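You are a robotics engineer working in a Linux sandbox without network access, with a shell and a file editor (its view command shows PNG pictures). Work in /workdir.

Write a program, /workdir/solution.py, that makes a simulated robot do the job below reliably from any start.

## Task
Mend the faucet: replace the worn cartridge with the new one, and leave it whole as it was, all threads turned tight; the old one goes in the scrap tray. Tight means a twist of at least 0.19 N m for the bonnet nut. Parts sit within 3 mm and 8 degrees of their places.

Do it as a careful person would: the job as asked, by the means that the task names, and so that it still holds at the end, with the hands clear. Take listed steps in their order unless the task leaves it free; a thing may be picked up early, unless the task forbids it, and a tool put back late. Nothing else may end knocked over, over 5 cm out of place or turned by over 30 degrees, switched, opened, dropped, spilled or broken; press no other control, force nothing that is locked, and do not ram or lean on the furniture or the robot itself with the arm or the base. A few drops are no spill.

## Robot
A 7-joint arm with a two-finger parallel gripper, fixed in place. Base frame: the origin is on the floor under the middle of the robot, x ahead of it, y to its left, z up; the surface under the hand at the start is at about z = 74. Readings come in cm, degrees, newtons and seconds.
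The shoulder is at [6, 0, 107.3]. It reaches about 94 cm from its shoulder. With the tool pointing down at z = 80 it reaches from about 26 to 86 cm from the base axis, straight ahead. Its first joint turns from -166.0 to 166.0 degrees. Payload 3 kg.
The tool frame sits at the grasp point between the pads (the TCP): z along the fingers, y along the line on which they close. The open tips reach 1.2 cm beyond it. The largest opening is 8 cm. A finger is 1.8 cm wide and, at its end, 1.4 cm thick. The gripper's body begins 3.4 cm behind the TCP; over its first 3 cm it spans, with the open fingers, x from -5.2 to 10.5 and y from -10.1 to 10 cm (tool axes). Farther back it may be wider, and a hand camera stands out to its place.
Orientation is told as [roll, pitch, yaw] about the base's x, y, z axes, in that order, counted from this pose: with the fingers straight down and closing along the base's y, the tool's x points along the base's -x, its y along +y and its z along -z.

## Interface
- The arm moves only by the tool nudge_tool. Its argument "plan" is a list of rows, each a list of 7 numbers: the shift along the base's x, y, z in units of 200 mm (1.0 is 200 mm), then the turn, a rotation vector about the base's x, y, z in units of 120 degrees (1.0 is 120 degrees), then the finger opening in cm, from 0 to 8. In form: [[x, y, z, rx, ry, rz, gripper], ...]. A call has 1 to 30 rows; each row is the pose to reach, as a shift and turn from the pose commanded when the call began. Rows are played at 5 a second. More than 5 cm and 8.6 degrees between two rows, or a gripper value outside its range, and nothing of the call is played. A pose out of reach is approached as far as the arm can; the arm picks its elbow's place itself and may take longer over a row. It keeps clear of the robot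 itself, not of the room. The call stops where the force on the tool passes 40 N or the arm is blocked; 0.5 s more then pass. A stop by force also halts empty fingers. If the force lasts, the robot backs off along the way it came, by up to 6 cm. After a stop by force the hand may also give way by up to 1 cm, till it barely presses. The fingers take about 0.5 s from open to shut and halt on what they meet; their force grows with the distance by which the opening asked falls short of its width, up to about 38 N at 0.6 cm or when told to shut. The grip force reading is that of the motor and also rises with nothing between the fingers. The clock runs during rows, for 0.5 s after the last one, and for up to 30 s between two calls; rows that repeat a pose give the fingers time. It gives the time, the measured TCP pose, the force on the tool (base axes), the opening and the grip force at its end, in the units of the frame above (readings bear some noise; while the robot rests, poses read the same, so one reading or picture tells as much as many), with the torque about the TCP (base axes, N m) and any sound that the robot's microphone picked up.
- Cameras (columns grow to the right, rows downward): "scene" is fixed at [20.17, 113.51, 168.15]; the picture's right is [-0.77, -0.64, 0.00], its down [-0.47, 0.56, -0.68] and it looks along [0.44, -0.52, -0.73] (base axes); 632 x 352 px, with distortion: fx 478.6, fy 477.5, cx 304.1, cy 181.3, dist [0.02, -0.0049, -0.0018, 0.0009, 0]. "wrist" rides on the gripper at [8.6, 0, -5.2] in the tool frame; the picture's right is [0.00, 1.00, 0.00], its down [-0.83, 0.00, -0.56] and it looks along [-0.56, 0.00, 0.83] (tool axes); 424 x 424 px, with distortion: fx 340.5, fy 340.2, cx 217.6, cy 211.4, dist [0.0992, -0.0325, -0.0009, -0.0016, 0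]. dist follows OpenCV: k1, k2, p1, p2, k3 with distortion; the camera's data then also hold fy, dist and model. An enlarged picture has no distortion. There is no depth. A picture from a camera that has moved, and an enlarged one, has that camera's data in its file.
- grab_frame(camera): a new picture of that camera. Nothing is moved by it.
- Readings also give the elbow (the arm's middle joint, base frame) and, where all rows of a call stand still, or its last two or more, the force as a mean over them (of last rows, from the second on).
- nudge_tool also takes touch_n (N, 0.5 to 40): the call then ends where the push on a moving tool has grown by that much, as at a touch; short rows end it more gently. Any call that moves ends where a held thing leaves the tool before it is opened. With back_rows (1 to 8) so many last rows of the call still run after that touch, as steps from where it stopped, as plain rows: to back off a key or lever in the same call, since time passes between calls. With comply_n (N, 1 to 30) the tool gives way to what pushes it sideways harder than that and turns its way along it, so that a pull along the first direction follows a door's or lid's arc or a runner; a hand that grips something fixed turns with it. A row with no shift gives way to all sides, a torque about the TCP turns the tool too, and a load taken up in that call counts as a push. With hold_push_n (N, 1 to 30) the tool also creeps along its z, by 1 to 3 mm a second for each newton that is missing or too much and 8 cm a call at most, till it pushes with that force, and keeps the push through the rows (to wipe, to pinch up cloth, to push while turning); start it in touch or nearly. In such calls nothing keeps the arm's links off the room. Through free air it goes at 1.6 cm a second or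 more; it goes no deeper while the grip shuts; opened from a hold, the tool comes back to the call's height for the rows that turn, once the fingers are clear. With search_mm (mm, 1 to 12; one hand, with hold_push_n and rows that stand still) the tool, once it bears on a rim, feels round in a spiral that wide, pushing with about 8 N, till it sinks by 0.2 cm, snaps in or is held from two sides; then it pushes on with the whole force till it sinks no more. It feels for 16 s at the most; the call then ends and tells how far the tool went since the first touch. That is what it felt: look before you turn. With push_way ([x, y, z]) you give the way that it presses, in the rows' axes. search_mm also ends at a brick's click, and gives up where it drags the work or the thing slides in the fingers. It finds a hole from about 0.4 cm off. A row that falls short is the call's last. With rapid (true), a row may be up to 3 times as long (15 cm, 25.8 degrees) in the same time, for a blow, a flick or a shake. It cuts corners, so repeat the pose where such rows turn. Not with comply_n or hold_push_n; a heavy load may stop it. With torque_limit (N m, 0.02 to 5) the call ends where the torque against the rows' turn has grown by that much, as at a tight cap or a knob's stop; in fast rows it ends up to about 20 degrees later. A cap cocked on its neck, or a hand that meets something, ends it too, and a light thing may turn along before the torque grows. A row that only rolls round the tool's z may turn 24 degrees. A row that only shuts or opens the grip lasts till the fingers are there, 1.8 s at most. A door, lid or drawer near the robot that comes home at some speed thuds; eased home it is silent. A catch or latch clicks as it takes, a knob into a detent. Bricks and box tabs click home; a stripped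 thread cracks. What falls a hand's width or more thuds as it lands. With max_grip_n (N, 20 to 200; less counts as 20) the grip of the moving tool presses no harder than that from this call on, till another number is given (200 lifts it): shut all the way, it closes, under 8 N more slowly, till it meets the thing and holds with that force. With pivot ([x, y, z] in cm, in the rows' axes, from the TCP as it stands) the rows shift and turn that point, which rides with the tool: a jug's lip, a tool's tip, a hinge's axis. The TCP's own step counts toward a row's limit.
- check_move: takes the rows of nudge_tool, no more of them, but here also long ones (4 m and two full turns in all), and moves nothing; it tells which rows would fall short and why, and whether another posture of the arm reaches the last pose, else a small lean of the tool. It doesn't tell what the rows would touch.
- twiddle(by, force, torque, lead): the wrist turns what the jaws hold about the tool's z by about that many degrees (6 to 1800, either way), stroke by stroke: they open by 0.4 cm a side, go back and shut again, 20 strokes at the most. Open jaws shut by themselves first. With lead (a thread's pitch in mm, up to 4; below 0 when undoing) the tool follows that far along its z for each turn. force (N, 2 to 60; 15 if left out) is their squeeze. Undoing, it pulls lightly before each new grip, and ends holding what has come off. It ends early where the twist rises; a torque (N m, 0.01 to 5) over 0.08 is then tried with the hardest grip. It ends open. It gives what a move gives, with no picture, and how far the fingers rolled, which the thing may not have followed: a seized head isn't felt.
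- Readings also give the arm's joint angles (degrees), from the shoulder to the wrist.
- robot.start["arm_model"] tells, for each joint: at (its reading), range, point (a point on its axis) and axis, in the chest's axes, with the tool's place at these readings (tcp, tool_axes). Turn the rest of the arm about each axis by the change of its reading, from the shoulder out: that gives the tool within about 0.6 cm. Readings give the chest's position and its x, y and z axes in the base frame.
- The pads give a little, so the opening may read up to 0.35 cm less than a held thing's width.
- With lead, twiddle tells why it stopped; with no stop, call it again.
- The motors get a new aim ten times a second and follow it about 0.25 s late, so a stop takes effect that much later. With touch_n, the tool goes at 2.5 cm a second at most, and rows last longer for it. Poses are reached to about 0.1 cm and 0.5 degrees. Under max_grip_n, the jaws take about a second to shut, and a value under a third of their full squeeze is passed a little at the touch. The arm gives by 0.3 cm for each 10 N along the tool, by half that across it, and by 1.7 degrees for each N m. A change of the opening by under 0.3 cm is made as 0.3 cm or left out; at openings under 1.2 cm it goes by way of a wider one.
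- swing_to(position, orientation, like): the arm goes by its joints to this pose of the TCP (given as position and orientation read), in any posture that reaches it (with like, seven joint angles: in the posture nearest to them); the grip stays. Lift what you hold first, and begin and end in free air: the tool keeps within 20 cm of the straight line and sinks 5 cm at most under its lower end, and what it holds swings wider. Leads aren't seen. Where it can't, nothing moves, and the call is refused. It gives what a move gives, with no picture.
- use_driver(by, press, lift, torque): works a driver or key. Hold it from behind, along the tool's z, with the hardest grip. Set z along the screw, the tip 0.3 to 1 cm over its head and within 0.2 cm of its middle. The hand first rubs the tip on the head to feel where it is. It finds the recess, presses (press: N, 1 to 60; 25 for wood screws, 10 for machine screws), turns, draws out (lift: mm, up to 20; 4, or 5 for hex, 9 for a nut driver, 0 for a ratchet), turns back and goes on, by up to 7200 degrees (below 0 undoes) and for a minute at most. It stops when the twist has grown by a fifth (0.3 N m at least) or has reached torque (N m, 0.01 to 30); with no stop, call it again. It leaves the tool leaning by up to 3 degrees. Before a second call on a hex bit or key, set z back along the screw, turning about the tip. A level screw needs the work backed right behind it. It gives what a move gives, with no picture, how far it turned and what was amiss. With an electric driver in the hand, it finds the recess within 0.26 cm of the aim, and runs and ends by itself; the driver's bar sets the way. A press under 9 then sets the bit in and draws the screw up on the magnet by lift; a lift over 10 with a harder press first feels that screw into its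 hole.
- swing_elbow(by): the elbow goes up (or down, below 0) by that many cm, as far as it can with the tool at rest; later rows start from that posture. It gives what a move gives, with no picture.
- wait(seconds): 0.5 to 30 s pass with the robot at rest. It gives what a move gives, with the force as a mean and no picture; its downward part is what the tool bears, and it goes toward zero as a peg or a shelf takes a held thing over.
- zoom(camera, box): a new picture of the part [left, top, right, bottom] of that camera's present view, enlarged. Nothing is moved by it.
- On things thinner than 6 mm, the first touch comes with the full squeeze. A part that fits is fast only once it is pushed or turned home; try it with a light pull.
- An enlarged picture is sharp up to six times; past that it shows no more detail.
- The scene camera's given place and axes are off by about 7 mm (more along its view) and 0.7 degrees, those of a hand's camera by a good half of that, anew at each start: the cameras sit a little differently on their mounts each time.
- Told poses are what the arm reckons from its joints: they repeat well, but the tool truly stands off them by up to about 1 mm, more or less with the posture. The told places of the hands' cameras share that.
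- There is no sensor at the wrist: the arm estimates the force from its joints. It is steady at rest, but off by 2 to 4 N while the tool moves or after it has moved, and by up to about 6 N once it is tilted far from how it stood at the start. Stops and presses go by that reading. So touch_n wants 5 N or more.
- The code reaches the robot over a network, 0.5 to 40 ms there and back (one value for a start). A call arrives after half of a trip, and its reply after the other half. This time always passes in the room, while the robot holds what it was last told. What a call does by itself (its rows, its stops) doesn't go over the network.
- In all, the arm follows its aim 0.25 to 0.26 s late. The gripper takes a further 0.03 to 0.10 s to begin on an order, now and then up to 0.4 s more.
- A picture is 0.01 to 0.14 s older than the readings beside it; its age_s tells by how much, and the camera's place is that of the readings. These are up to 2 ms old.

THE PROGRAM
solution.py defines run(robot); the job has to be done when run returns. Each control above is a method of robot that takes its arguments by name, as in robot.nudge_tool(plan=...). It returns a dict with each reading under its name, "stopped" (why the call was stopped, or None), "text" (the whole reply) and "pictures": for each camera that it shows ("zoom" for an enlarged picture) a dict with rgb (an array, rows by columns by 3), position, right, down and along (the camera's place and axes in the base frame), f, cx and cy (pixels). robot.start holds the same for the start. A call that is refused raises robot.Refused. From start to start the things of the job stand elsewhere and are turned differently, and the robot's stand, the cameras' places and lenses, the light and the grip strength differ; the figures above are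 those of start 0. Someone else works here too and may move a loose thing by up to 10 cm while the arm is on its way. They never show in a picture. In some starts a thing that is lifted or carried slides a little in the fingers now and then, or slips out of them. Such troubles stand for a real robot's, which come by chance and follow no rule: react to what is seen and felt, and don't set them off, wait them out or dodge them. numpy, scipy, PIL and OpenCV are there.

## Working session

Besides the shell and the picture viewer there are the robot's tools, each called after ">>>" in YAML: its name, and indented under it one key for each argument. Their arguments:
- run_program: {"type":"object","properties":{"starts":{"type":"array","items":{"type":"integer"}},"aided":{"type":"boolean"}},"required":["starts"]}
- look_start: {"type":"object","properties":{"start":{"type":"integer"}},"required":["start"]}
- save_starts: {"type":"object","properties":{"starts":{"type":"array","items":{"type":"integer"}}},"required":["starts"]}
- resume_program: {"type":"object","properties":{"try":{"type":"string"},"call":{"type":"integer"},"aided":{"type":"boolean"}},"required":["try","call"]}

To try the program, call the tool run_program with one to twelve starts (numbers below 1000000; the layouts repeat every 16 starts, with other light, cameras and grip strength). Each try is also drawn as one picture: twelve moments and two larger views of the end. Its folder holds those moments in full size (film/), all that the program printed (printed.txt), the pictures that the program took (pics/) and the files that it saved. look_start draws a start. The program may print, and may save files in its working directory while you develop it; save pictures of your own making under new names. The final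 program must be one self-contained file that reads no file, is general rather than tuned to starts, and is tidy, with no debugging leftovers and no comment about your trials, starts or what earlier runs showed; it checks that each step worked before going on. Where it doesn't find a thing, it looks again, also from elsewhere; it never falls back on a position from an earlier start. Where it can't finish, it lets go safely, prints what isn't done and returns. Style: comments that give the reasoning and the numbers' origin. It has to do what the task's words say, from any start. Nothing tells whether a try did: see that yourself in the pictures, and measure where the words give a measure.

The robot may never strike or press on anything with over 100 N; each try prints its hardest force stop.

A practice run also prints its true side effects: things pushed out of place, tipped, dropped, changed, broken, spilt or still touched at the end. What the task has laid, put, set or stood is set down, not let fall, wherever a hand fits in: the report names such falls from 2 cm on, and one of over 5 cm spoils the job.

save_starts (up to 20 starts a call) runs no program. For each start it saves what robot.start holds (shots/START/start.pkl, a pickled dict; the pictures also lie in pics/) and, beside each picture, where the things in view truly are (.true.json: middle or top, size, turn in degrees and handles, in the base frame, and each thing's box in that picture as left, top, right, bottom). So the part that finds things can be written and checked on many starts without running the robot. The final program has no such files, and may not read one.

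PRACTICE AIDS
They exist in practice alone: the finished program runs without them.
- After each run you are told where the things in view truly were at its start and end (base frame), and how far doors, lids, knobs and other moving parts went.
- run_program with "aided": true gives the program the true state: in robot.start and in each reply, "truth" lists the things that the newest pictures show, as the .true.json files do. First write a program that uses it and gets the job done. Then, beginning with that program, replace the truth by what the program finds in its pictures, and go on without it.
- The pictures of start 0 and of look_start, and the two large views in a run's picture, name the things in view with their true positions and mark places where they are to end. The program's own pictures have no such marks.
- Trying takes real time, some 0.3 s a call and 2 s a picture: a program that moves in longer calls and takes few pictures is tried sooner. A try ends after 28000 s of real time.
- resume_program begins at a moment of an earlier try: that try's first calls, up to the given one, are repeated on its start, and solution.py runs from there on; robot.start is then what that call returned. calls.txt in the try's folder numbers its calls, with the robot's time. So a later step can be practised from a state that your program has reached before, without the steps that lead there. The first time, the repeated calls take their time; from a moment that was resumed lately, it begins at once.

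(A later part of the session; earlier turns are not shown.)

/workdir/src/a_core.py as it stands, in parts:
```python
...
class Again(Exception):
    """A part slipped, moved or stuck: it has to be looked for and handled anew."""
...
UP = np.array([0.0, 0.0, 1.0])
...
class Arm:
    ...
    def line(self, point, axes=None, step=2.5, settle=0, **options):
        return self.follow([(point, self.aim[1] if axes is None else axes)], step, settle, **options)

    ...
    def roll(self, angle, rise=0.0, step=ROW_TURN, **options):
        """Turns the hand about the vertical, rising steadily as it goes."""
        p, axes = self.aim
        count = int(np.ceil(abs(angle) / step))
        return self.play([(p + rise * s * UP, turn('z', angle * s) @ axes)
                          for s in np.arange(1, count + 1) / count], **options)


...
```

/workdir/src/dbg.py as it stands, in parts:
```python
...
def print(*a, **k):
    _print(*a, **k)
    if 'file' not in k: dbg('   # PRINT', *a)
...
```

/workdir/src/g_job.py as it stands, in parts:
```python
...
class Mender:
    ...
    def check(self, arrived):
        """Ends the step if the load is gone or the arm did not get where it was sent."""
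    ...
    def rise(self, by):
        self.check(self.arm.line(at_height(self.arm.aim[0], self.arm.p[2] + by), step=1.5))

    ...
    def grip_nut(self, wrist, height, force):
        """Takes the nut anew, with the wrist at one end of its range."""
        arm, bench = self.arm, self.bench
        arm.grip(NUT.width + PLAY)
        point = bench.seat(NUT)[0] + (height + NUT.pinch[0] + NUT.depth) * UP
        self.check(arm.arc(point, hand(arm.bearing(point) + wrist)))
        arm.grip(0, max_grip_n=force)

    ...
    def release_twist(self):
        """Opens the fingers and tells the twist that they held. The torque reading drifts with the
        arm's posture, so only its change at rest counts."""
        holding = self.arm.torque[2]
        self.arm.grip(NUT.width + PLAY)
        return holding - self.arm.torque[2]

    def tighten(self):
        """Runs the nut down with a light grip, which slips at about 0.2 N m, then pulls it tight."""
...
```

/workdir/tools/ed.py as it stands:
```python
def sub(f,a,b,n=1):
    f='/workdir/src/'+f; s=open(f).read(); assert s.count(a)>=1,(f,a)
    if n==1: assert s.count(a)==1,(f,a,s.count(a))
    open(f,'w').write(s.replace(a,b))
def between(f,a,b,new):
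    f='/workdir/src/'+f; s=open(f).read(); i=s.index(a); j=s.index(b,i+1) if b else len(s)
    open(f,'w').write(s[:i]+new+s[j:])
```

>>> run_program:
  starts: [73,82,83,84,85,86,87,88,89,90,91,92]
  aided: true

```text
start 73: the program ran to its end; ended at 1598 s after 1029 calls; force stops 0; side effects: none; picture: runs/036_start73/film.png
truly, at the start (base frame, cm): new cartridge middle [68.5, 32.4, 78.1], turned 165.0 degrees; faucet handle middle [61.4, 45.0, 93.2], turned -90.0 degrees; trim dome middle [65.0, 45.0, 88.7], turned -90.0 degrees; scrap tray top [66.0, 12.0, 74.4], turned -90.0 degrees
truly, at the end (base frame, cm): new cartridge middle [65.0, 45.0, 89.8], turned -91.0 degrees; pressure ring middle [65.0, 45.0, 89.5], turned -63.0 degrees; limit ring middle [37.6, 42.0, 74.4], turned -90.0 degrees; faucet handle middle [48.2, 28.0, 75.3], turned -90.0 degrees; bonnet nut middle [65.0, 45.0, 88.0], turned -174.0 degrees; trim dome middle [44.0, 58.0, 77.2], turned -89.0 degrees; worn cartridge middle [66.0, 11.9, 78.5], turned -90.0 degrees; scrap tray top [66.0, 12.0, 74.4], turned -90.0 degrees
the pressure ring slipped out of the fingers; trying again
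the bonnet nut does not get tight; trying again
the bonnet nut does not get tight; trying again
the bonnet nut does not get tight; trying again
the bonnet nut does not get tight; trying again
the bonnet nut does not get tight; trying again
the bonnet nut does not get tight; trying again
the bonnet nut does not get tight; trying again
the bonnet nut does not get tight; trying again
the bonnet nut does not get tight; trying again
the bonnet nut does not get tight; trying again
the bonnet nut does not get tight; trying again
the bonnet nut did not get to its place. Not done: fit the bonnet nut; fit the limit ring; fit the dome; fit the handle; check the tray

start 82: the program ran to its end; ended at 756 s after 431 calls; force stops 0; side effects: none; picture: runs/036_start82/film.png
truly, at the start (base frame, cm): new cartridge middle [60.7, 14.9, 78.1], turned 143.0 degrees; faucet handle middle [61.4, 35.0, 93.2], turned -90.0 degrees; trim dome middle [65.0, 35.0, 88.7], turned -90.0 degrees; scrap tray top [66.0, 2.0, 74.4], turned -90.0 degrees
truly, at the end (base frame, cm): faucet handle middle [61.4, 35.0, 93.3], turned -90.0 degrees; trim dome middle [65.0, 35.0, 88.7], turned -90.0 degrees; worn cartridge middle [66.1, 2.0, 78.5], turned -90.0 degrees; scrap tray top [66.0, 2.0, 74.4], turned -90.0 degrees
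the bonnet nut holds 0.66 N m
the handle is no longer where it was; trying again
the faucet is mended

start 83: the program ran to its end; ended at 775 s after 457 calls; force stops 0; side effects: none; picture: runs/036_start83/film.png
truly, at the start (base frame, cm): new cartridge middle [62.4, 30.1, 78.1], turned -74.0 degrees; faucet handle middle [54.0, 46.9, 93.2], turned -45.0 degrees; trim dome middle [56.6, 49.5, 88.7], turned -45.0 degrees; scrap tray top [80.6, 26.9, 74.4], turned -45.0 degrees
truly, at the end (base frame, cm): faucet handle middle [54.0, 46.9, 93.3], turned -45.0 degrees; trim dome middle [56.6, 49.5, 88.7], turned -45.0 degrees; worn cartridge middle [80.7, 27.0, 78.5], turned -45.0 degrees; scrap tray top [80.6, 26.9, 74.4], turned -45.0 degrees
the bonnet nut does not get tight; trying again
the bonnet nut holds 0.96 N m
the faucet is mended

start 84: the program ran to its end; ended at 2040 s after 1196 calls; force stops 0; side effects: none; picture: runs/036_start84/film.png
truly, at the start (base frame, cm): new cartridge middle [75.0, 35.0, 78.1], turned 143.0 degrees; faucet handle middle [61.4, 45.0, 93.2], turned -90.0 degrees; trim dome middle [65.0, 45.0, 88.7], turned -90.0 degrees; scrap tray top [66.0, 12.0, 74.4], turned -90.0 degrees; scrap tray middle [66.0, 12.0, 75.5], turned -90.0 degrees
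truly, at the end (base frame, cm): new cartridge middle [65.1, 45.0, 89.8], turned 89.0 degrees; pressure ring middle [65.1, 45.0, 89.5], turned -100.0 degrees; limit ring middle [40.0, 36.0, 74.4], turned -105.0 degrees; faucet handle middle [52.3, 28.0, 75.3], turned -90.0 degrees; bonnet nut middle [65.0, 45.0, 88.0], turned -177.0 degrees; trim dome middle [44.0, 58.0, 77.2], turned -90.0 degrees; worn cartridge middle [66.1, 11.9, 78.5], turned -90.0 degrees; scrap tray top [66.0, 12.0, 74.4], turned -90.0 degrees
the bonnet nut does not get tight; trying again
the bonnet nut does not get tight; trying again
the bonnet nut does not get tight; trying again
the bonnet nut does not get tight; trying again
the bonnet nut does not get tight; trying again
the bonnet nut does not get tight; trying again
the bonnet nut does not get tight; trying again
the bonnet nut does not get tight; trying again
the bonnet nut does not get tight; trying again
the bonnet nut does not get tight; trying again
the bonnet nut does not get tight; trying again
the bonnet nut did not get to its place. Not done: fit the bonnet nut; fit the limit ring; fit the dome; fit the handle; check the tray

start 85: the program ran to its end; ended at 800 s after 456 calls; force stops 0; side effects: none; picture: runs/036_start85/film.png
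truly, at the start (base frame, cm): new cartridge middle [18.8, 62.4, 78.1], turned -89.0 degrees; faucet handle middle [0.0, 66.4, 93.2], turned 0.0 degrees; trim dome middle [0.0, 70.0, 88.7], turned 0.0 degrees; scrap tray top [33.0, 71.0, 74.4], turned 0.0 degrees
truly, at the end (base frame, cm): faucet handle middle [0.0, 66.4, 93.3], turned 0.0 degrees; trim dome middle [0.0, 70.0, 88.7], turned -1.0 degrees; worn cartridge middle [32.9, 71.0, 78.5], turned 0.0 degrees; scrap tray top [33.0, 71.0, 74.4], turned 0.0 degrees
the bonnet nut holds 0.29 N m
the faucet is mended

start 86: the program ran to its end; ended at 1302 s after 769 calls; force stops 0; side effects: none; picture: runs/036_start86/film.png
truly, at the start (base frame, cm): new cartridge middle [12.8, 78.9, 78.1], turned 106.0 degrees; faucet handle middle [0.0, 66.4, 93.2], turned 0.0 degrees; trim dome middle [0.0, 70.0, 88.7], turned 0.0 degrees; scrap tray top [33.0, 71.0, 74.4], turned 0.0 degrees
truly, at the end (base frame, cm): new cartridge middle [0.0, 70.0, 89.8], turned 180.0 degrees; limit ring middle [0.0, 70.0, 91.5], turned 84.0 degrees; faucet handle middle [-12.6, 61.1, 75.6], turned 20.0 degrees; trim dome middle [0.0, 70.0, 88.7], turned 0.0 degrees; worn cartridge middle [32.9, 71.1, 78.5], turned 0.0 degrees; scrap tray top [33.0, 71.0, 74.4], turned 0.0 degrees
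the handle slipped out of the fingers; trying again
the bonnet nut does not get tight; trying again
the bonnet nut holds 0.44 N m
the limit ring slipped out of the fingers; trying again
the handle slipped out of the fingers; trying again
the handle did not get to its place. Not done: fit the handle; check the tray

start 87: the program ran to its end; ended at 717 s after 415 calls; force stops 0; side effects: none; picture: runs/036_start87/film.png
truly, at the start (base frame, cm): new cartridge middle [54.3, 23.0, 78.1], turned -60.0 degrees; faucet handle middle [61.4, 40.0, 93.2], turned -90.0 degrees; trim dome middle [65.0, 40.0, 88.7], turned -90.0 degrees; scrap tray top [66.0, 7.0, 74.4], turned -90.0 degrees
truly, at the end (base frame, cm): faucet handle middle [61.4, 40.0, 93.3], turned -90.0 degrees; trim dome middle [65.0, 40.0, 88.7], turned -90.0 degrees; worn cartridge middle [66.1, 6.9, 78.5], turned -90.0 degrees; scrap tray top [66.0, 7.0, 74.4], turned -90.0 degrees
the pressure ring slipped out of the fingers; trying again
the bonnet nut holds 0.69 N m
the faucet is mended

start 88: the program ran to its end; ended at 733 s after 427 calls; force stops 0; side effects: none; picture: runs/036_start88/film.png
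truly, at the start (base frame, cm): new cartridge middle [61.1, 48.5, 78.1], turned -154.0 degrees; faucet handle middle [46.9, 54.0, 93.2], turned -45.0 degrees; trim dome middle [49.5, 56.6, 88.7], turned -45.0 degrees; scrap tray top [73.5, 33.9, 74.4], turned -45.0 degrees
truly, at the end (base frame, cm): faucet handle middle [47.0, 54.0, 93.3], turned -45.0 degrees; trim dome middle [49.5, 56.6, 88.7], turned -36.0 degrees; worn cartridge middle [73.6, 33.9, 78.5], turned -45.0 degrees; scrap tray top [73.5, 33.9, 74.4], turned -45.0 degrees
the bonnet nut holds 0.63 N m
the dome slipped out of the fingers; trying again
the faucet is mended

start 89: the program ran to its end; ended at 2979 s after 1555 calls; force stops 0; side effects: none; picture: runs/036_start89/film.png
truly, at the start (base frame, cm): new cartridge middle [68.5, 32.4, 78.1], turned 165.0 degrees; faucet handle middle [61.4, 45.0, 93.2], turned -90.0 degrees; trim dome middle [65.0, 45.0, 88.7], turned -90.0 degrees; scrap tray top [66.0, 12.0, 74.4], turned -90.0 degrees
truly, at the end (base frame, cm): new cartridge middle [65.0, 45.0, 89.8], turned -93.0 degrees; pressure ring middle [65.0, 44.9, 89.5], turned -93.0 degrees; limit ring middle [37.8, 42.0, 74.4], turned -90.0 degrees; faucet handle middle [48.2, 28.0, 75.3], turned -90.0 degrees; bonnet nut middle [65.0, 45.0, 88.0], turned -177.0 degrees; trim dome middle [43.9, 58.0, 77.2], turned -90.0 degrees; worn cartridge middle [66.0, 11.9, 78.5], turned -90.0 degrees; scrap tray top [66.0, 12.0, 74.4], turned -90.0 degrees
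the bonnet nut does not get tight; trying again
the bonnet nut does not get tight; trying again
the bonnet nut does not get tight; trying again
the bonnet nut does not get tight; trying again
the bonnet nut does not get tight; trying again
the bonnet nut does not get tight; trying again
the bonnet nut does not get tight; trying again
the bonnet nut does not get tight; trying again
the bonnet nut does not get tight; trying again
the bonnet nut does not get tight; trying again
the bonnet nut does not get tight; trying again
the bonnet nut did not get to its place. Not done: fit the bonnet nut; fit the limit ring; fit the dome; fit the handle; check the tray

start 90: the program ran to its end; ended at 719 s after 418 calls; force stops 0; side effects: none; picture: runs/036_start90/film.png
truly, at the start (base frame, cm): new cartridge middle [82.6, 31.4, 78.1], turned -119.0 degrees; faucet handle middle [66.4, 45.0, 93.2], turned -90.0 degrees; trim dome middle [70.0, 45.0, 88.7], turned -90.0 degrees; scrap tray top [71.0, 12.0, 74.4], turned -90.0 degrees
truly, at the end (base frame, cm): faucet handle middle [66.4, 45.0, 93.3], turned -91.0 degrees; trim dome middle [70.0, 45.0, 88.7], turned -90.0 degrees; worn cartridge middle [71.1, 12.0, 78.5], turned -89.0 degrees; scrap tray top [71.0, 12.0, 74.4], turned -90.0 degrees
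the bonnet nut holds 0.64 N m
the faucet is mended

start 91: the program ran to its end; ended at 890 s after 526 calls; force stops 0; side effects: none; picture: runs/036_start91/film.png
truly, at the start (base frame, cm): new cartridge middle [58.2, 40.5, 78.1], turned 43.0 degrees; faucet handle middle [61.4, 45.0, 93.2], turned -90.0 degrees; trim dome middle [65.0, 45.0, 88.7], turned -90.0 degrees; scrap tray top [66.0, 12.0, 74.4], turned -90.0 degrees
truly, at the end (base frame, cm): faucet handle middle [61.4, 45.0, 93.3], turned -90.0 degrees; trim dome middle [65.0, 45.0, 88.7], turned 16.0 degrees; worn cartridge middle [65.9, 11.9, 78.5], turned -90.0 degrees; scrap tray top [66.0, 12.0, 74.4], turned -90.0 degrees
the dome slipped out of the fingers; trying again
the limit ring slipped out of the fingers; trying again
the pressure ring slipped out of the fingers; trying again
the bonnet nut slipped out of the fingers; trying again
the bonnet nut holds 0.36 N m
the faucet is mended

start 92: the program ran to its end; ended at 714 s after 416 calls; force stops 0; side effects: none; picture: runs/036_start92/film.png
truly, at the start (base frame, cm): new cartridge middle [74.6, 26.3, 78.1], turned 135.0 degrees; faucet handle middle [66.4, 40.0, 93.2], turned -90.0 degrees; trim dome middle [70.0, 40.0, 88.7], turned -90.0 degrees; scrap tray top [71.0, 7.0, 74.4], turned -90.0 degrees
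truly, at the end (base frame, cm): faucet handle middle [66.4, 40.0, 93.3], turned -90.0 degrees; trim dome middle [70.0, 40.0, 88.7], turned -90.0 degrees; worn cartridge middle [71.1, 6.9, 78.5], turned -90.0 degrees; scrap tray top [71.0, 7.0, 74.4], turned -90.0 degrees
the bonnet nut holds 0.64 N m
the faucet is mended
```

```bash
cd /workdir; for r in runs/036*; do echo -n "${r: -2}: "; grep "# release_twist" $r/log.txt | head -32 | awk '{printf "%s ", $3}'; echo; done; for r in 89 83; do grep "tighten\|T bonnet" runs/036_start$r/log.txt | awk '/roll<tighten/{n++} n>=10 && n<=14' | sed 's/<fasten.*one//; s/ e \[[^]]*\]//; s/follow<//' | cut -c1-190 | head -30; done
```

```text
73: -0.11 -0.07 -0.02 0.11 0.38 0.04 0.03 0.20 0.23 0.14 0.14 -0.06 0.13 0.08 -0.11 0.21 -0.01 0.19 0.05 0.00 0.20 0.05 0.26 0.16 -0.06 0.03 0.24 0.08 0.05 0.22 0.15 0.24 
82: 0.05 0.04 -0.05 -0.03 0.22 0.62 0.70 
83: 0.03 0.09 0.15 -0.01 0.03 -0.01 0.01 -0.02 0.02 -0.02 -0.02 -0.01 -0.03 0.26 1.09 0.82 
84: 0.10 0.03 -0.05 0.01 0.17 0.17 0.10 0.18 0.23 0.20 0.13 0.05 0.21 0.24 0.24 0.07 0.10 0.11 0.08 0.05 0.13 0.25 0.22 0.24 0.20 0.17 0.19 0.28 0.22 0.22 0.16 0.10 
85: 0.04 0.10 0.09 -0.01 0.01 0.01 0.04 0.16 0.27 0.31 
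86: -0.05 0.13 0.02 -0.07 -0.04 0.02 -0.03 -0.03 0.03 0.00 -0.01 -0.11 -0.07 0.33 0.38 0.50 
87: -0.04 0.02 -0.05 -0.01 0.35 0.72 0.65 
88: -0.01 -0.02 0.02 0.05 0.19 0.68 0.58 
89: -0.02 0.06 0.01 -0.04 0.09 0.11 0.04 0.05 0.11 0.11 0.15 0.18 0.21 0.17 0.13 0.34 0.15 0.21 0.17 0.16 0.01 0.09 0.09 0.06 0.02 0.05 0.07 0.14 0.13 0.13 0.16 0.17 
90: 0.03 0.12 0.00 -0.09 0.24 0.78 0.49 
91: 0.04 0.00 0.04 -0.01 0.21 0.38 0.34 
92: 0.02 0.03 -0.07 0.01 0.30 0.60 0.67 
325 roll<tighten  t 589.4 p [65.11, 44.94, 90.54] o [0.0, -0.2, -32.9] F [-0.8, -0.4, 1.8] Tz 0.06 w 4.72 19.0 J [36, 45, 2, 76, -2, 59, 71]  
326 grip<release_twist<g<tighten  t 590.7 p [65.11, 44.95, 90.54] o [0.0, -0.2, -33.0] F [-0.7, 0.0, 2.0] Tz -0.03 w 6.98 0.1 J [36, 45, 2, 76, -2, 59, 71]  
327 grip<grip_nut<tighten  t 591.9 p [65.11, 44.95, 90.54] o [0.0, -0.2, -33.0] F [-0.8, 0.0, 2.1] Tz -0.02 w 6.98 0.1 J [36, 45, 2, 76, -2, 59, 71]  
328 arc<grip_nut<tighten  t 596.4 p [65.03, 44.95, 90.56] o [-0.1, -0.3, 117.3] F [-1.4, -0.6, -0.3] Tz -0.16 w 6.98 0.0 J [18, 48, 27, 75, -22, 61, -69]  
329 arc<grip_nut<tighten  t 599.3 p [65.12, 44.91, 90.65] o [-0.3, 0.1, -152.7] F [-0.7, 1.5, -0.1] Tz -0.12 w 6.98 0.1 J [9, 54, 42, 74, -36, 65, -154]  
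330 grip<grip_nut<tighten {'max_grip_n': 20} t 601.6 p [65.08, 44.95, 90.68] o [0.0, 0.1, -153.1] F [-1.4, 1.0, 0.1] Tz -0.01 w 4.72 17.4 J [9, 53, 42, 74, -36, 65, -153]  
331 line<tighten  t 602.4 p [65.08, 44.95, 90.68] o [0.0, 0.1, -153.1] F [-1.5, 0.6, 2.4] Tz -0.01 w 4.72 17.9 J [10, 53, 42, 74, -36, 65, -153]  
332 roll<tighten  t 606.9 p [65.06, 44.95, 90.51] o [-0.1, 0.0, 47.3] F [0.6, 2.3, 0.3] Tz -0.01 w 4.72 20.8 J [27, 46, 15, 76, -12, 60, -4]  
333 roll<tighten  t 609.5 p [65.08, 44.94, 90.51] o [0.0, -0.2, -33.1] F [0.0, 0.7, 3.2] Tz 0.01 w 4.72 19.0 J [37, 45, 1, 76, -1, 59, 71]  
334 grip<release_twist<g<tighten  t 610.8 p [65.09, 44.95, 90.51] o [0.0, -0.2, -33.1] F [0.1, 1.0, 3.4] Tz -0.1 w 6.98 0.1 J [37, 45, 1, 76, -1, 59, 71]  
335 grip<grip_nut<tighten  t 611.9 p [65.09, 44.95, 90.51] o [0.0, -0.2, -33.1] F [0.0, 1.0, 3.5] Tz -0.1 w 6.98 0.0 J [37, 45, 1, 76, -1, 59, 71]  
336 arc<grip_nut<tighten  t 616.5 p [65.04, 44.87, 90.55] o [-0.1, -0.3, 117.2] F [-1.4, 0.4, -0.5] Tz -0.06 w 6.98 0.0 J [18, 49, 28, 75, -23, 62, -69]  
337 arc<grip_nut<tighten  t 619.4 p [65.06, 44.98, 90.62] o [0.1, 0.1, -153.0] F [-2.2, 0.0, 0.1] Tz -0.1 w 6.98 0.0 J [10, 53, 41, 74, -35, 65, -153]  
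338 grip<grip_nut<tighten {'max_grip_n': 20} t 621.7 p [65.08, 44.94, 90.61] o [0.1, 0.1, -153.1] F [-1.9, 0.4, 0.1] Tz -0.06 w 4.72 18.0 J [10, 53, 41, 74, -35, 65, -153]  
339 line<tighten  t 622.5 p [65.08, 44.94, 90.61] o [0.1, 0.1, -153.1] F [-2.3, 0.4, 2.1] Tz -0.06 w 4.72 17.7 J [10, 53, 41, 74, -35, 65, -153]  
340 roll<tighten  t 627.0 p [65.08, 44.97, 90.54] o [-0.1, -0.3, 47.4] F [-0.8, 1.1, 0.2] Tz 0.03 w 4.72 20.2 J [26, 46, 16, 76, -13, 60, -4]  
341 roll<tighten  t 629.5 p [65.14, 44.92, 90.53] o [0.0, -0.2, -32.8] F [-0.1, -1.2, 1.0] Tz 0.02 w 4.72 18.1 J [36, 45, 2, 76, -2, 59, 71]  
342 grip<release_twist<g<tighten  t 630.9 p [65.1, 44.97, 90.54] o [0.0, -0.2, -32.9] F [-0.3, -0.8, 1.8] Tz -0.02 w 6.98 0.1 J [36, 45, 2, 76, -2, 59, 71]  
343 grip<grip_nut<tighten  t 632.0 p [65.1, 44.97, 90.54] o [0.0, -0.2, -32.9] F [-0.3, -0.8, 1.8] Tz -0.02 w 6.98 0.1 J [36, 45, 2, 76, -2, 59, 71]  
344 arc<grip_nut<tighten  t 636.5 p [65.07, 44.91, 90.63] o [-0.2, -0.1, 112.7] F [-2.2, 0.6, 0.2] Tz -0.13 w 6.98 0.0 J [19, 48, 26, 75, -22, 61, -65]  
345 arc<grip_nut<tighten  t 639.6 p [65.13, 44.92, 90.64] o [-0.1, -0.1, -152.6] F [-1.8, 0.4, 0.2] Tz -0.01 w 6.98 0.0 J [9, 54, 42, 74, -36, 66, -154]  
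346 grip<grip_nut<tighten {'max_grip_n': 20} t 642.0 p [65.09, 44.96, 90.63] o [-0.1, -0.1, -153.1] F [-2.2, 1.4, -0.1] Tz -0.01 w 4.72 17.2 J [9, 54, 42, 74, -36, 66, -153]  
347 line<tighten  t 642.7 p [65.09, 44.96, 90.63] o [-0.1, -0.1, -153.1] F [-2.3, 1.2, 1.9] Tz -0.01 w 4.72 17.7 J [9, 54, 42, 74, -36, 66, -153]  
320 roll<tighten  t 565.3 p [56.6, 49.52, 90.65] o [0.0, 0.1, 92.4] F [-0.1, -1.3, 1.1] Tz 0.2 w 4.67 43.6 J [28, 40, 20, 87, -16, 56, -39]  
         T bonnet nut [56.6, 49.5, 88.1] yaw -143.0 tilt 0
321 grip<release_twist<g<tighten  t 566.6 p [56.6, 49.52, 90.65] o [0.0, 0.1, 92.4] F [0.1, -1.5, 1.1] Tz 0.19 w 6.96 0.1 J [28, 40, 20, 87, -16, 56, -39]  
322 grip<grip_nut<tighten  t 567.8 p [56.6, 49.52, 90.65] o [0.0, 0.1, 92.4] F [0.1, -1.4, 1.1] Tz 0.18 w 6.96 0.0 J [28, 40, 20, 87, -16, 56, -39]  
323 arc<grip_nut<tighten  t 568.7 p [56.56, 49.45, 90.66] o [0.0, 0.2, 104.3] F [-1.2, 0.2, 0.6] Tz 0.15 w 6.96 0.0 J [27, 40, 22, 87, -18, 56, -50]  
324 grip<grip_nut<tighten {'max_grip_n': 200} t 570.1 p [56.6, 49.5, 90.66] o [0.0, 0.1, 104.2] F [-1.3, -1.1, 0.8] Tz 0.07 w 4.7 44.1 J [27, 40, 22, 87, -18, 56, -50]  
325 roll<tighten  t 571.4 p [56.6, 49.5, 90.65] o [0.0, 0.1, 92.3] F [-1.5, -0.8, 2.4] Tz -0.04 w 4.7 44.0 J [28, 40, 20, 87, -16, 56, -39]  
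         T bonnet nut [56.6, 49.5, 88.1] yaw -155.0 tilt 0
326 grip<release_twist<g<tighten  t 572.8 p [56.6, 49.5, 90.65] o [0.0, 0.1, 92.3] F [-1.3, -1.1, 2.4] Tz -0.02 w 7.02 0.2 J [28, 40, 20, 87, -16, 56, -39]  
327 grip<grip_nut<tighten  t 573.9 p [56.6, 49.5, 90.65] o [0.0, 0.1, 92.3] F [-1.3, -1.0, 2.5] Tz -0.02 w 7.02 0.2 J [28, 40, 20, 87, -16, 56, -39]  
328 arc<grip_nut<tighten  t 574.9 p [56.64, 49.55, 90.58] o [0.0, 0.2, 104.0] F [-0.3, -0.5, 1.0] Tz 0.12 w 7.02 0.1 J [27, 41, 22, 87, -18, 56, -50]  
329 grip<grip_nut<tighten {'max_grip_n': 200} t 576.2 p [56.58, 49.56, 90.59] o [0.0, 0.2, 104.3] F [0.0, -0.5, 0.7] Tz -0.08 w 4.64 43.9 J [27, 41, 22, 87, -18, 56, -50]  
330 roll<tighten  t 577.6 p [56.59, 49.56, 90.58] o [0.1, 0.1, 92.0] F [-0.8, -1.4, 1.6] Tz 0.1 w 4.64 43.8 J [28, 40, 20, 87, -16, 56, -39]  
         T bonnet nut [56.6, 49.5, 88.1] yaw -167.0 tilt 0
331 grip<release_twist<g<tighten  t 578.9 p [56.59, 49.55, 90.58] o [0.1, 0.1, 92.0] F [-0.7, -1.6, 1.6] Tz 0.08 w 7.05 0.0 J [28, 40, 20, 87, -16, 56, -39]  
332 grip<grip_nut<tighten  t 580.1 p [56.59, 49.56, 90.59] o [0.1, 0.1, 92.0] F [-0.7, -1.6, 1.6] Tz 0.08 w 7.05 0.0 J [28, 40, 20, 87, -16, 56, -39]  
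333 arc<grip_nut<tighten  t 581.0 p [56.61, 49.56, 90.62] o [0.0, -0.2, 104.4] F [-1.9, -1.2, 2.1] Tz 0.03 w 7.05 0.0 J [26, 41, 22, 87, -17, 56, -50]  
334 grip<grip_nut<tighten {'max_grip_n': 200} t 582.4 p [56.59, 49.52, 90.6] o [0.0, -0.1, 104.4] F [-0.8, -0.6, 1.7] Tz 0.05 w 4.73 44.2 J [26, 40, 22, 87, -17, 56, -50]  
         T bonnet nut [56.6, 49.5, 88.1] yaw -168.0 tilt 0
335 roll<tighten  t 583.7 p [56.59, 49.52, 90.6] o [0.0, -0.2, 92.4] F [-1.0, 0.3, 1.2] Tz 0.03 w 4.73 43.8 J [28, 40, 20, 87, -16, 55, -39]  
         T bonnet nut [56.6, 49.5, 88.1] yaw -179.0 tilt 0
336 grip<release_twist<g<tighten  t 585.1 p [56.59, 49.52, 90.6] o [0.0, -0.2, 92.4] F [-0.9, -0.1, 1.1] Tz 0.05 w 7.02 0.1 J [28, 40, 20, 87, -16, 55, -39]  
337 grip<grip_nut<tighten  t 586.2 p [56.59, 49.52, 90.6] o [0.0, -0.2, 92.4] F [-0.9, 0.0, 1.2] Tz 0.06 w 7.02 0.0 J [28, 40, 20, 87, -16, 55, -39]  
338 arc<grip_nut<tighten  t 587.2 p [56.56, 49.47, 90.63] o [0.0, -0.1, 104.2] F [-2.0, -0.4, 1.6] Tz 0.05 w 7.02 0.1 J [26, 40, 22, 87, -17, 56, -50]  
339 grip<grip_nut<tighten {'max_grip_n': 200} t 588.5 p [56.6, 49.52, 90.64] o [0.0, -0.1, 104.3] F [-0.9, -2.0, 2.7] Tz 0.1 w 4.64 43.7 J [26, 40, 22, 87, -17, 56, -50]  
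340 roll<tighten  t 589.9 p [56.6, 49.52, 90.63] o [0.0, -0.2, 92.4] F [-0.2, -1.1, 1.8] Tz 0.0 w 4.64 43.6 J [28, 40, 20, 87, -16, 55, -39]  
         T bonnet nut [56.6, 49.5, 88.1] yaw 169.0 tilt 0
341 grip<release_twist<g<tighten  t 591.2 p [56.6, 49.52, 90.63] o [0.0, -0.2, 92.4] F [0.1, -1.5, 1.8] Tz 0.02 w 7.05 0.0 J [28, 40, 20, 87, -16, 55, -39]  
342 grip<grip_nut<tighten  t 592.4 p [56.6, 49.52, 90.63] o [0.0, -0.2, 92.4] F [0.1, -1.5, 1.7] Tz 0.02 w 7.05 0.1 J [28, 40, 20, 87, -16, 55, -39]  
343 arc<grip_nut<tighten  t 593.3 p [56.61, 49.46, 90.65] o [0.0, -0.1, 104.4] F [-1.6, -1.5, 2.7] Tz 0.1 w 7.05 0.0 J [26, 40, 22, 87, -17, 56, -50]  
```

```bash
cd /workdir; cat > tmp/e8.py <<'EOF'
exec(open('/workdir/tools/ed.py').read())
between('g_job.py','    def tighten(self):','    def press_dome','''    def tighten(self):
        """Runs the nut down with a light grip, which slips at about 0.2 N m, then pulls it tight.

        The nut has 16 flats, and the pads carry little twist while they slide off a corner, so
        the strokes end at different places between two corners."""
        arm = self.arm
        for stroke in range(10):
            self.grip_nut(170, max(0.4 - 0.1 * stroke, 0), 20)
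            self.check(arm.line(arm.aim[0] - 0.08 * UP) and arm.roll(-240 + 7.5 * (stroke % 3), -0.1))
            if self.release_twist() > 0.17:
                break
        # The twist rises by about 0.1 N m in 6 degrees, so such strokes cannot overshoot by much.
        # A reading is good to 0.05, so two of them have to pass the task's 0.19 by more than that.
        twists = [0.0]
        for wrist in range(120, -60, -6):
            self.grip_nut(wrist, 0, 200)
            self.check(arm.roll(-6, step=3))
            twists = sorted(twists + [self.release_twist()])
            if twists[-2] > 0.28:
                print(f'the bonnet nut holds {twists[-2]:.2f} N m')
                return self.rise(5)
        self.rise(5)
        raise Again('the bonnet nut does not get tight')

''')
EOF
python3 tmp/e8.py; n=$(grep -n "PRINT the handle slipped" runs/036_start86/log.txt | tail -1 | cut -d: -f1); tail -n +$((n-4)) runs/036_start86/log.txt | grep "choose_\|T faucet\|measure_load\|look_at.*0\.[4-9]. at" | cut -c1-170 | awk '!/T faucet/ || ++n%4==1' | head -40
```

```text
   # choose_placing handle [16.24 55.34 77.39] tilt 92 hand yaw 80 tilt [ 0. 61. -0.]
         T faucet handle [25.6, 60.3, 75.3] yaw -77.0 tilt 180
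   # look_at handle 0.66 at [25.62 60.26 75.25] tilt 178.9 yaw 12.6 err [ 0.02 -0.04 -0.05] tilt 180
   # look_at handle 0.66 at [25.61 60.25 75.25] tilt 178.9 yaw 12.6 err [ 0.01 -0.05 -0.05] tilt 180
   # look_at handle 0.55 at [25.57 60.28 75.29] tilt 179.1 yaw 12.2 err [-0.03 -0.02 -0.01] tilt 180
   # choose_grasp handle [22.11 59.28 76.62] yaw 102 tilt [  0. -25.   0.] w 4.01
504 zoom<measure_load<g<insert<bring<one zoom {'camera': 'wrist', 'box': [44, 75, 393, 424]}
   # measure_load handle 0.62 at [26.13 57.94 80.65] tilt 178.1 yaw 13.6 err [ 0.03  0.04 -0.05] tilt 180 pinch [0.29 0.   0.71] 0.62/0.53
505 zoom<measure_load<g<set_down<park<insert<bring zoom {'camera': 'wrist', 'box': [44, 75, 393, 424]}
   # measure_load handle 0.61 at [26.12 57.98 80.63] tilt 177.7 yaw 13.8 err [ 0.02  0.08 -0.07] tilt 180 pinch [ 0.27 -0.    0.73] 0.61/0.61
   # choose_placing handle [16.24 53.32 76.37] tilt 101 hand yaw 79 tilt [-0. 52.  0.]
         T faucet handle [19.6, 51.4, 86.1] yaw -98.0 tilt 103
507 zoom<measure_load<g<set_down<park<insert<bring zoom {'camera': 'wrist', 'box': [44, 75, 393, 424]}
   # measure_load handle 0.64 at [19.56 51.37 85.92] tilt 100.6 yaw -10.1 err [-0.04 -0.03 -0.18] tilt 103 pinch [0.26 0.01 0.74] 0.61/0.64
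   # choose_placing handle [16.24 53.32 76.37] tilt 101 hand yaw 79 tilt [-0. 52.  0.]
         T faucet handle [19.6, 51.4, 76.3] yaw -97.0 tilt 101
   # look_at handle 0.51 at [20.1  51.79 75.23] tilt 91.8 yaw -14.9 err [ 0.1   0.19 -0.37] tilt 90
   # look_at handle 0.50 at [20.01 51.59 75.52] tilt 91.7 yaw -13.5 err [ 0.01 -0.01 -0.08] tilt 90
   # choose_grasp handle [16.67 52.95 76.55] yaw 76 tilt [ -0. -20.  -0.] w 4.01
534 zoom<measure_load<g<insert<bring<one zoom {'camera': 'wrist', 'box': [44, 75, 393, 424]}
   # measure_load handle 0.37 at [19.01 49.82 81.34] tilt 99.3 yaw -11.0 err [-0.49  0.22  0.14] tilt 90 pinch [ 0.69  0.56 -0.51] 0.37/0.29
535 zoom<measure_load<g<set_down<park<insert<bring zoom {'camera': 'wrist', 'box': [44, 75, 393, 424]}
   # measure_load handle 0.36 at [19.01 49.82 81.33] tilt 99.4 yaw -11.0 err [-0.49  0.22  0.13] tilt 90 pinch [ 0.69  0.55 -0.49] 0.36/0.23
   # choose_placing handle [-16.48  61.28  76.  ] tilt 90 hand yaw 109 tilt [  0. -11.   0.]
         T faucet handle [-12.1, 61.3, 85.4] yaw 71.0 tilt 81
537 zoom<measure_load<g<set_down<park<insert<bring zoom {'camera': 'wrist', 'box': [44, 75, 393, 424]}
   # measure_load handle 0.34 at [-12.68  61.24  85.51] tilt 90.5 yaw 20.2 err [-0.58 -0.06  0.11] tilt 81 pinch [ 0.71  0.54 -0.48] 0.33/0.34
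   # choose_placing handle [-16.48  61.28  76.  ] tilt 90 hand yaw 109 tilt [  0. -11.  -0.]
         T faucet handle [-12.0, 61.2, 75.8] yaw 71.0 tilt 81
   # look_at handle 0.44 at [-11.96  61.27  75.35] tilt 91.2 yaw 19.7 err [-0.06  0.07 -0.25] tilt 90
   # look_at handle 0.51 at [-11.91  61.15  75.51] tilt 91.3 yaw 19.5 err [-0.01 -0.05 -0.09] tilt 90
   # choose_grasp handle [-15.48  60.52  76.55] yaw 109 tilt [  0. -15.   0.] w 4.00
564 zoom<measure_load<g<insert<bring<one zoom {'camera': 'wrist', 'box': [44, 75, 393, 424]}
   # measure_load handle 0.72 at [-11.4   59.78  81.3 ] tilt 90.4 yaw 20.2 err [ 0.    0.08 -0.  ] tilt 90 pinch [ 0.68  0.02 -0.24] 0.70/0.72
565 zoom<measure_load<g<set_down<park<insert<bring zoom {'camera': 'wrist', 'box': [44, 75, 393, 424]}
   # measure_load handle 0.71 at [-11.4   59.78  81.31] tilt 90.9 yaw 20.2 err [0.   0.08 0.01] tilt 90 pinch [ 0.68  0.03 -0.25] 0.70/0.71
   # choose_placing handle [-16.48  61.28  75.98] tilt 90 hand yaw 109 tilt [ -0. -14.  -0.]
567 zoom<measure_load<g<set_down<park<insert<bring zoom {'camera': 'wrist', 'box': [44, 75, 393, 424]}
   # measure_load handle 0.72 at [-12.61  61.23  85.53] tilt 90.3 yaw 20.0 err [-0.01  0.13 -0.07] tilt 89 pinch [ 0.68  0.02 -0.26] 0.72/0.72
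   # choose_placing handle [-16.48  61.28  75.98] tilt 90 hand yaw 109 tilt [ -0. -14.  -0.]
```

```bash
cd /workdir && ls && wc -l src/*.py && cat mk.sh res.sh && ls tries 2>/dev/null | tail -20
```

```text
__pycache__
build.sh
dev
mk.sh
pics
res.sh
runs
shots
solution.py
src
start0
tmp
tools
  344 src/a_core.py
  104 src/b_find.py
  163 src/d_parts.py
   90 src/dbg.py
   33 src/dbg_state.py
  227 src/e_fit.py
  153 src/f_bench.py
  658 src/g_job.py
   35 src/t_tumble.py
   13 src/x_dome.py
   10 src/x_run1.py
  134 src/x_run2.py
 1964 total
#!/bin/bash
# mk.sh [extra files]: development build
cd /workdir; ./build.sh src/a_core.py src/b_find.py src/d_parts.py src/e_fit.py src/f_bench.py src/g_job.py "$@"
#!/bin/bash
# res.sh RUN STEP LAST [extra files]: build a program that resumes a run at a step
cd /workdir; r=$1; k=$2; l=$3; shift 3
echo "resume_from('$(cat runs/$r/state_$k.txt)', $l)" > tmp/resume.py; grep "# STEP $k " runs/$r/log.txt
./mk.sh src/dbg.py src/dbg_state.py "$@" tmp/resume.py
```

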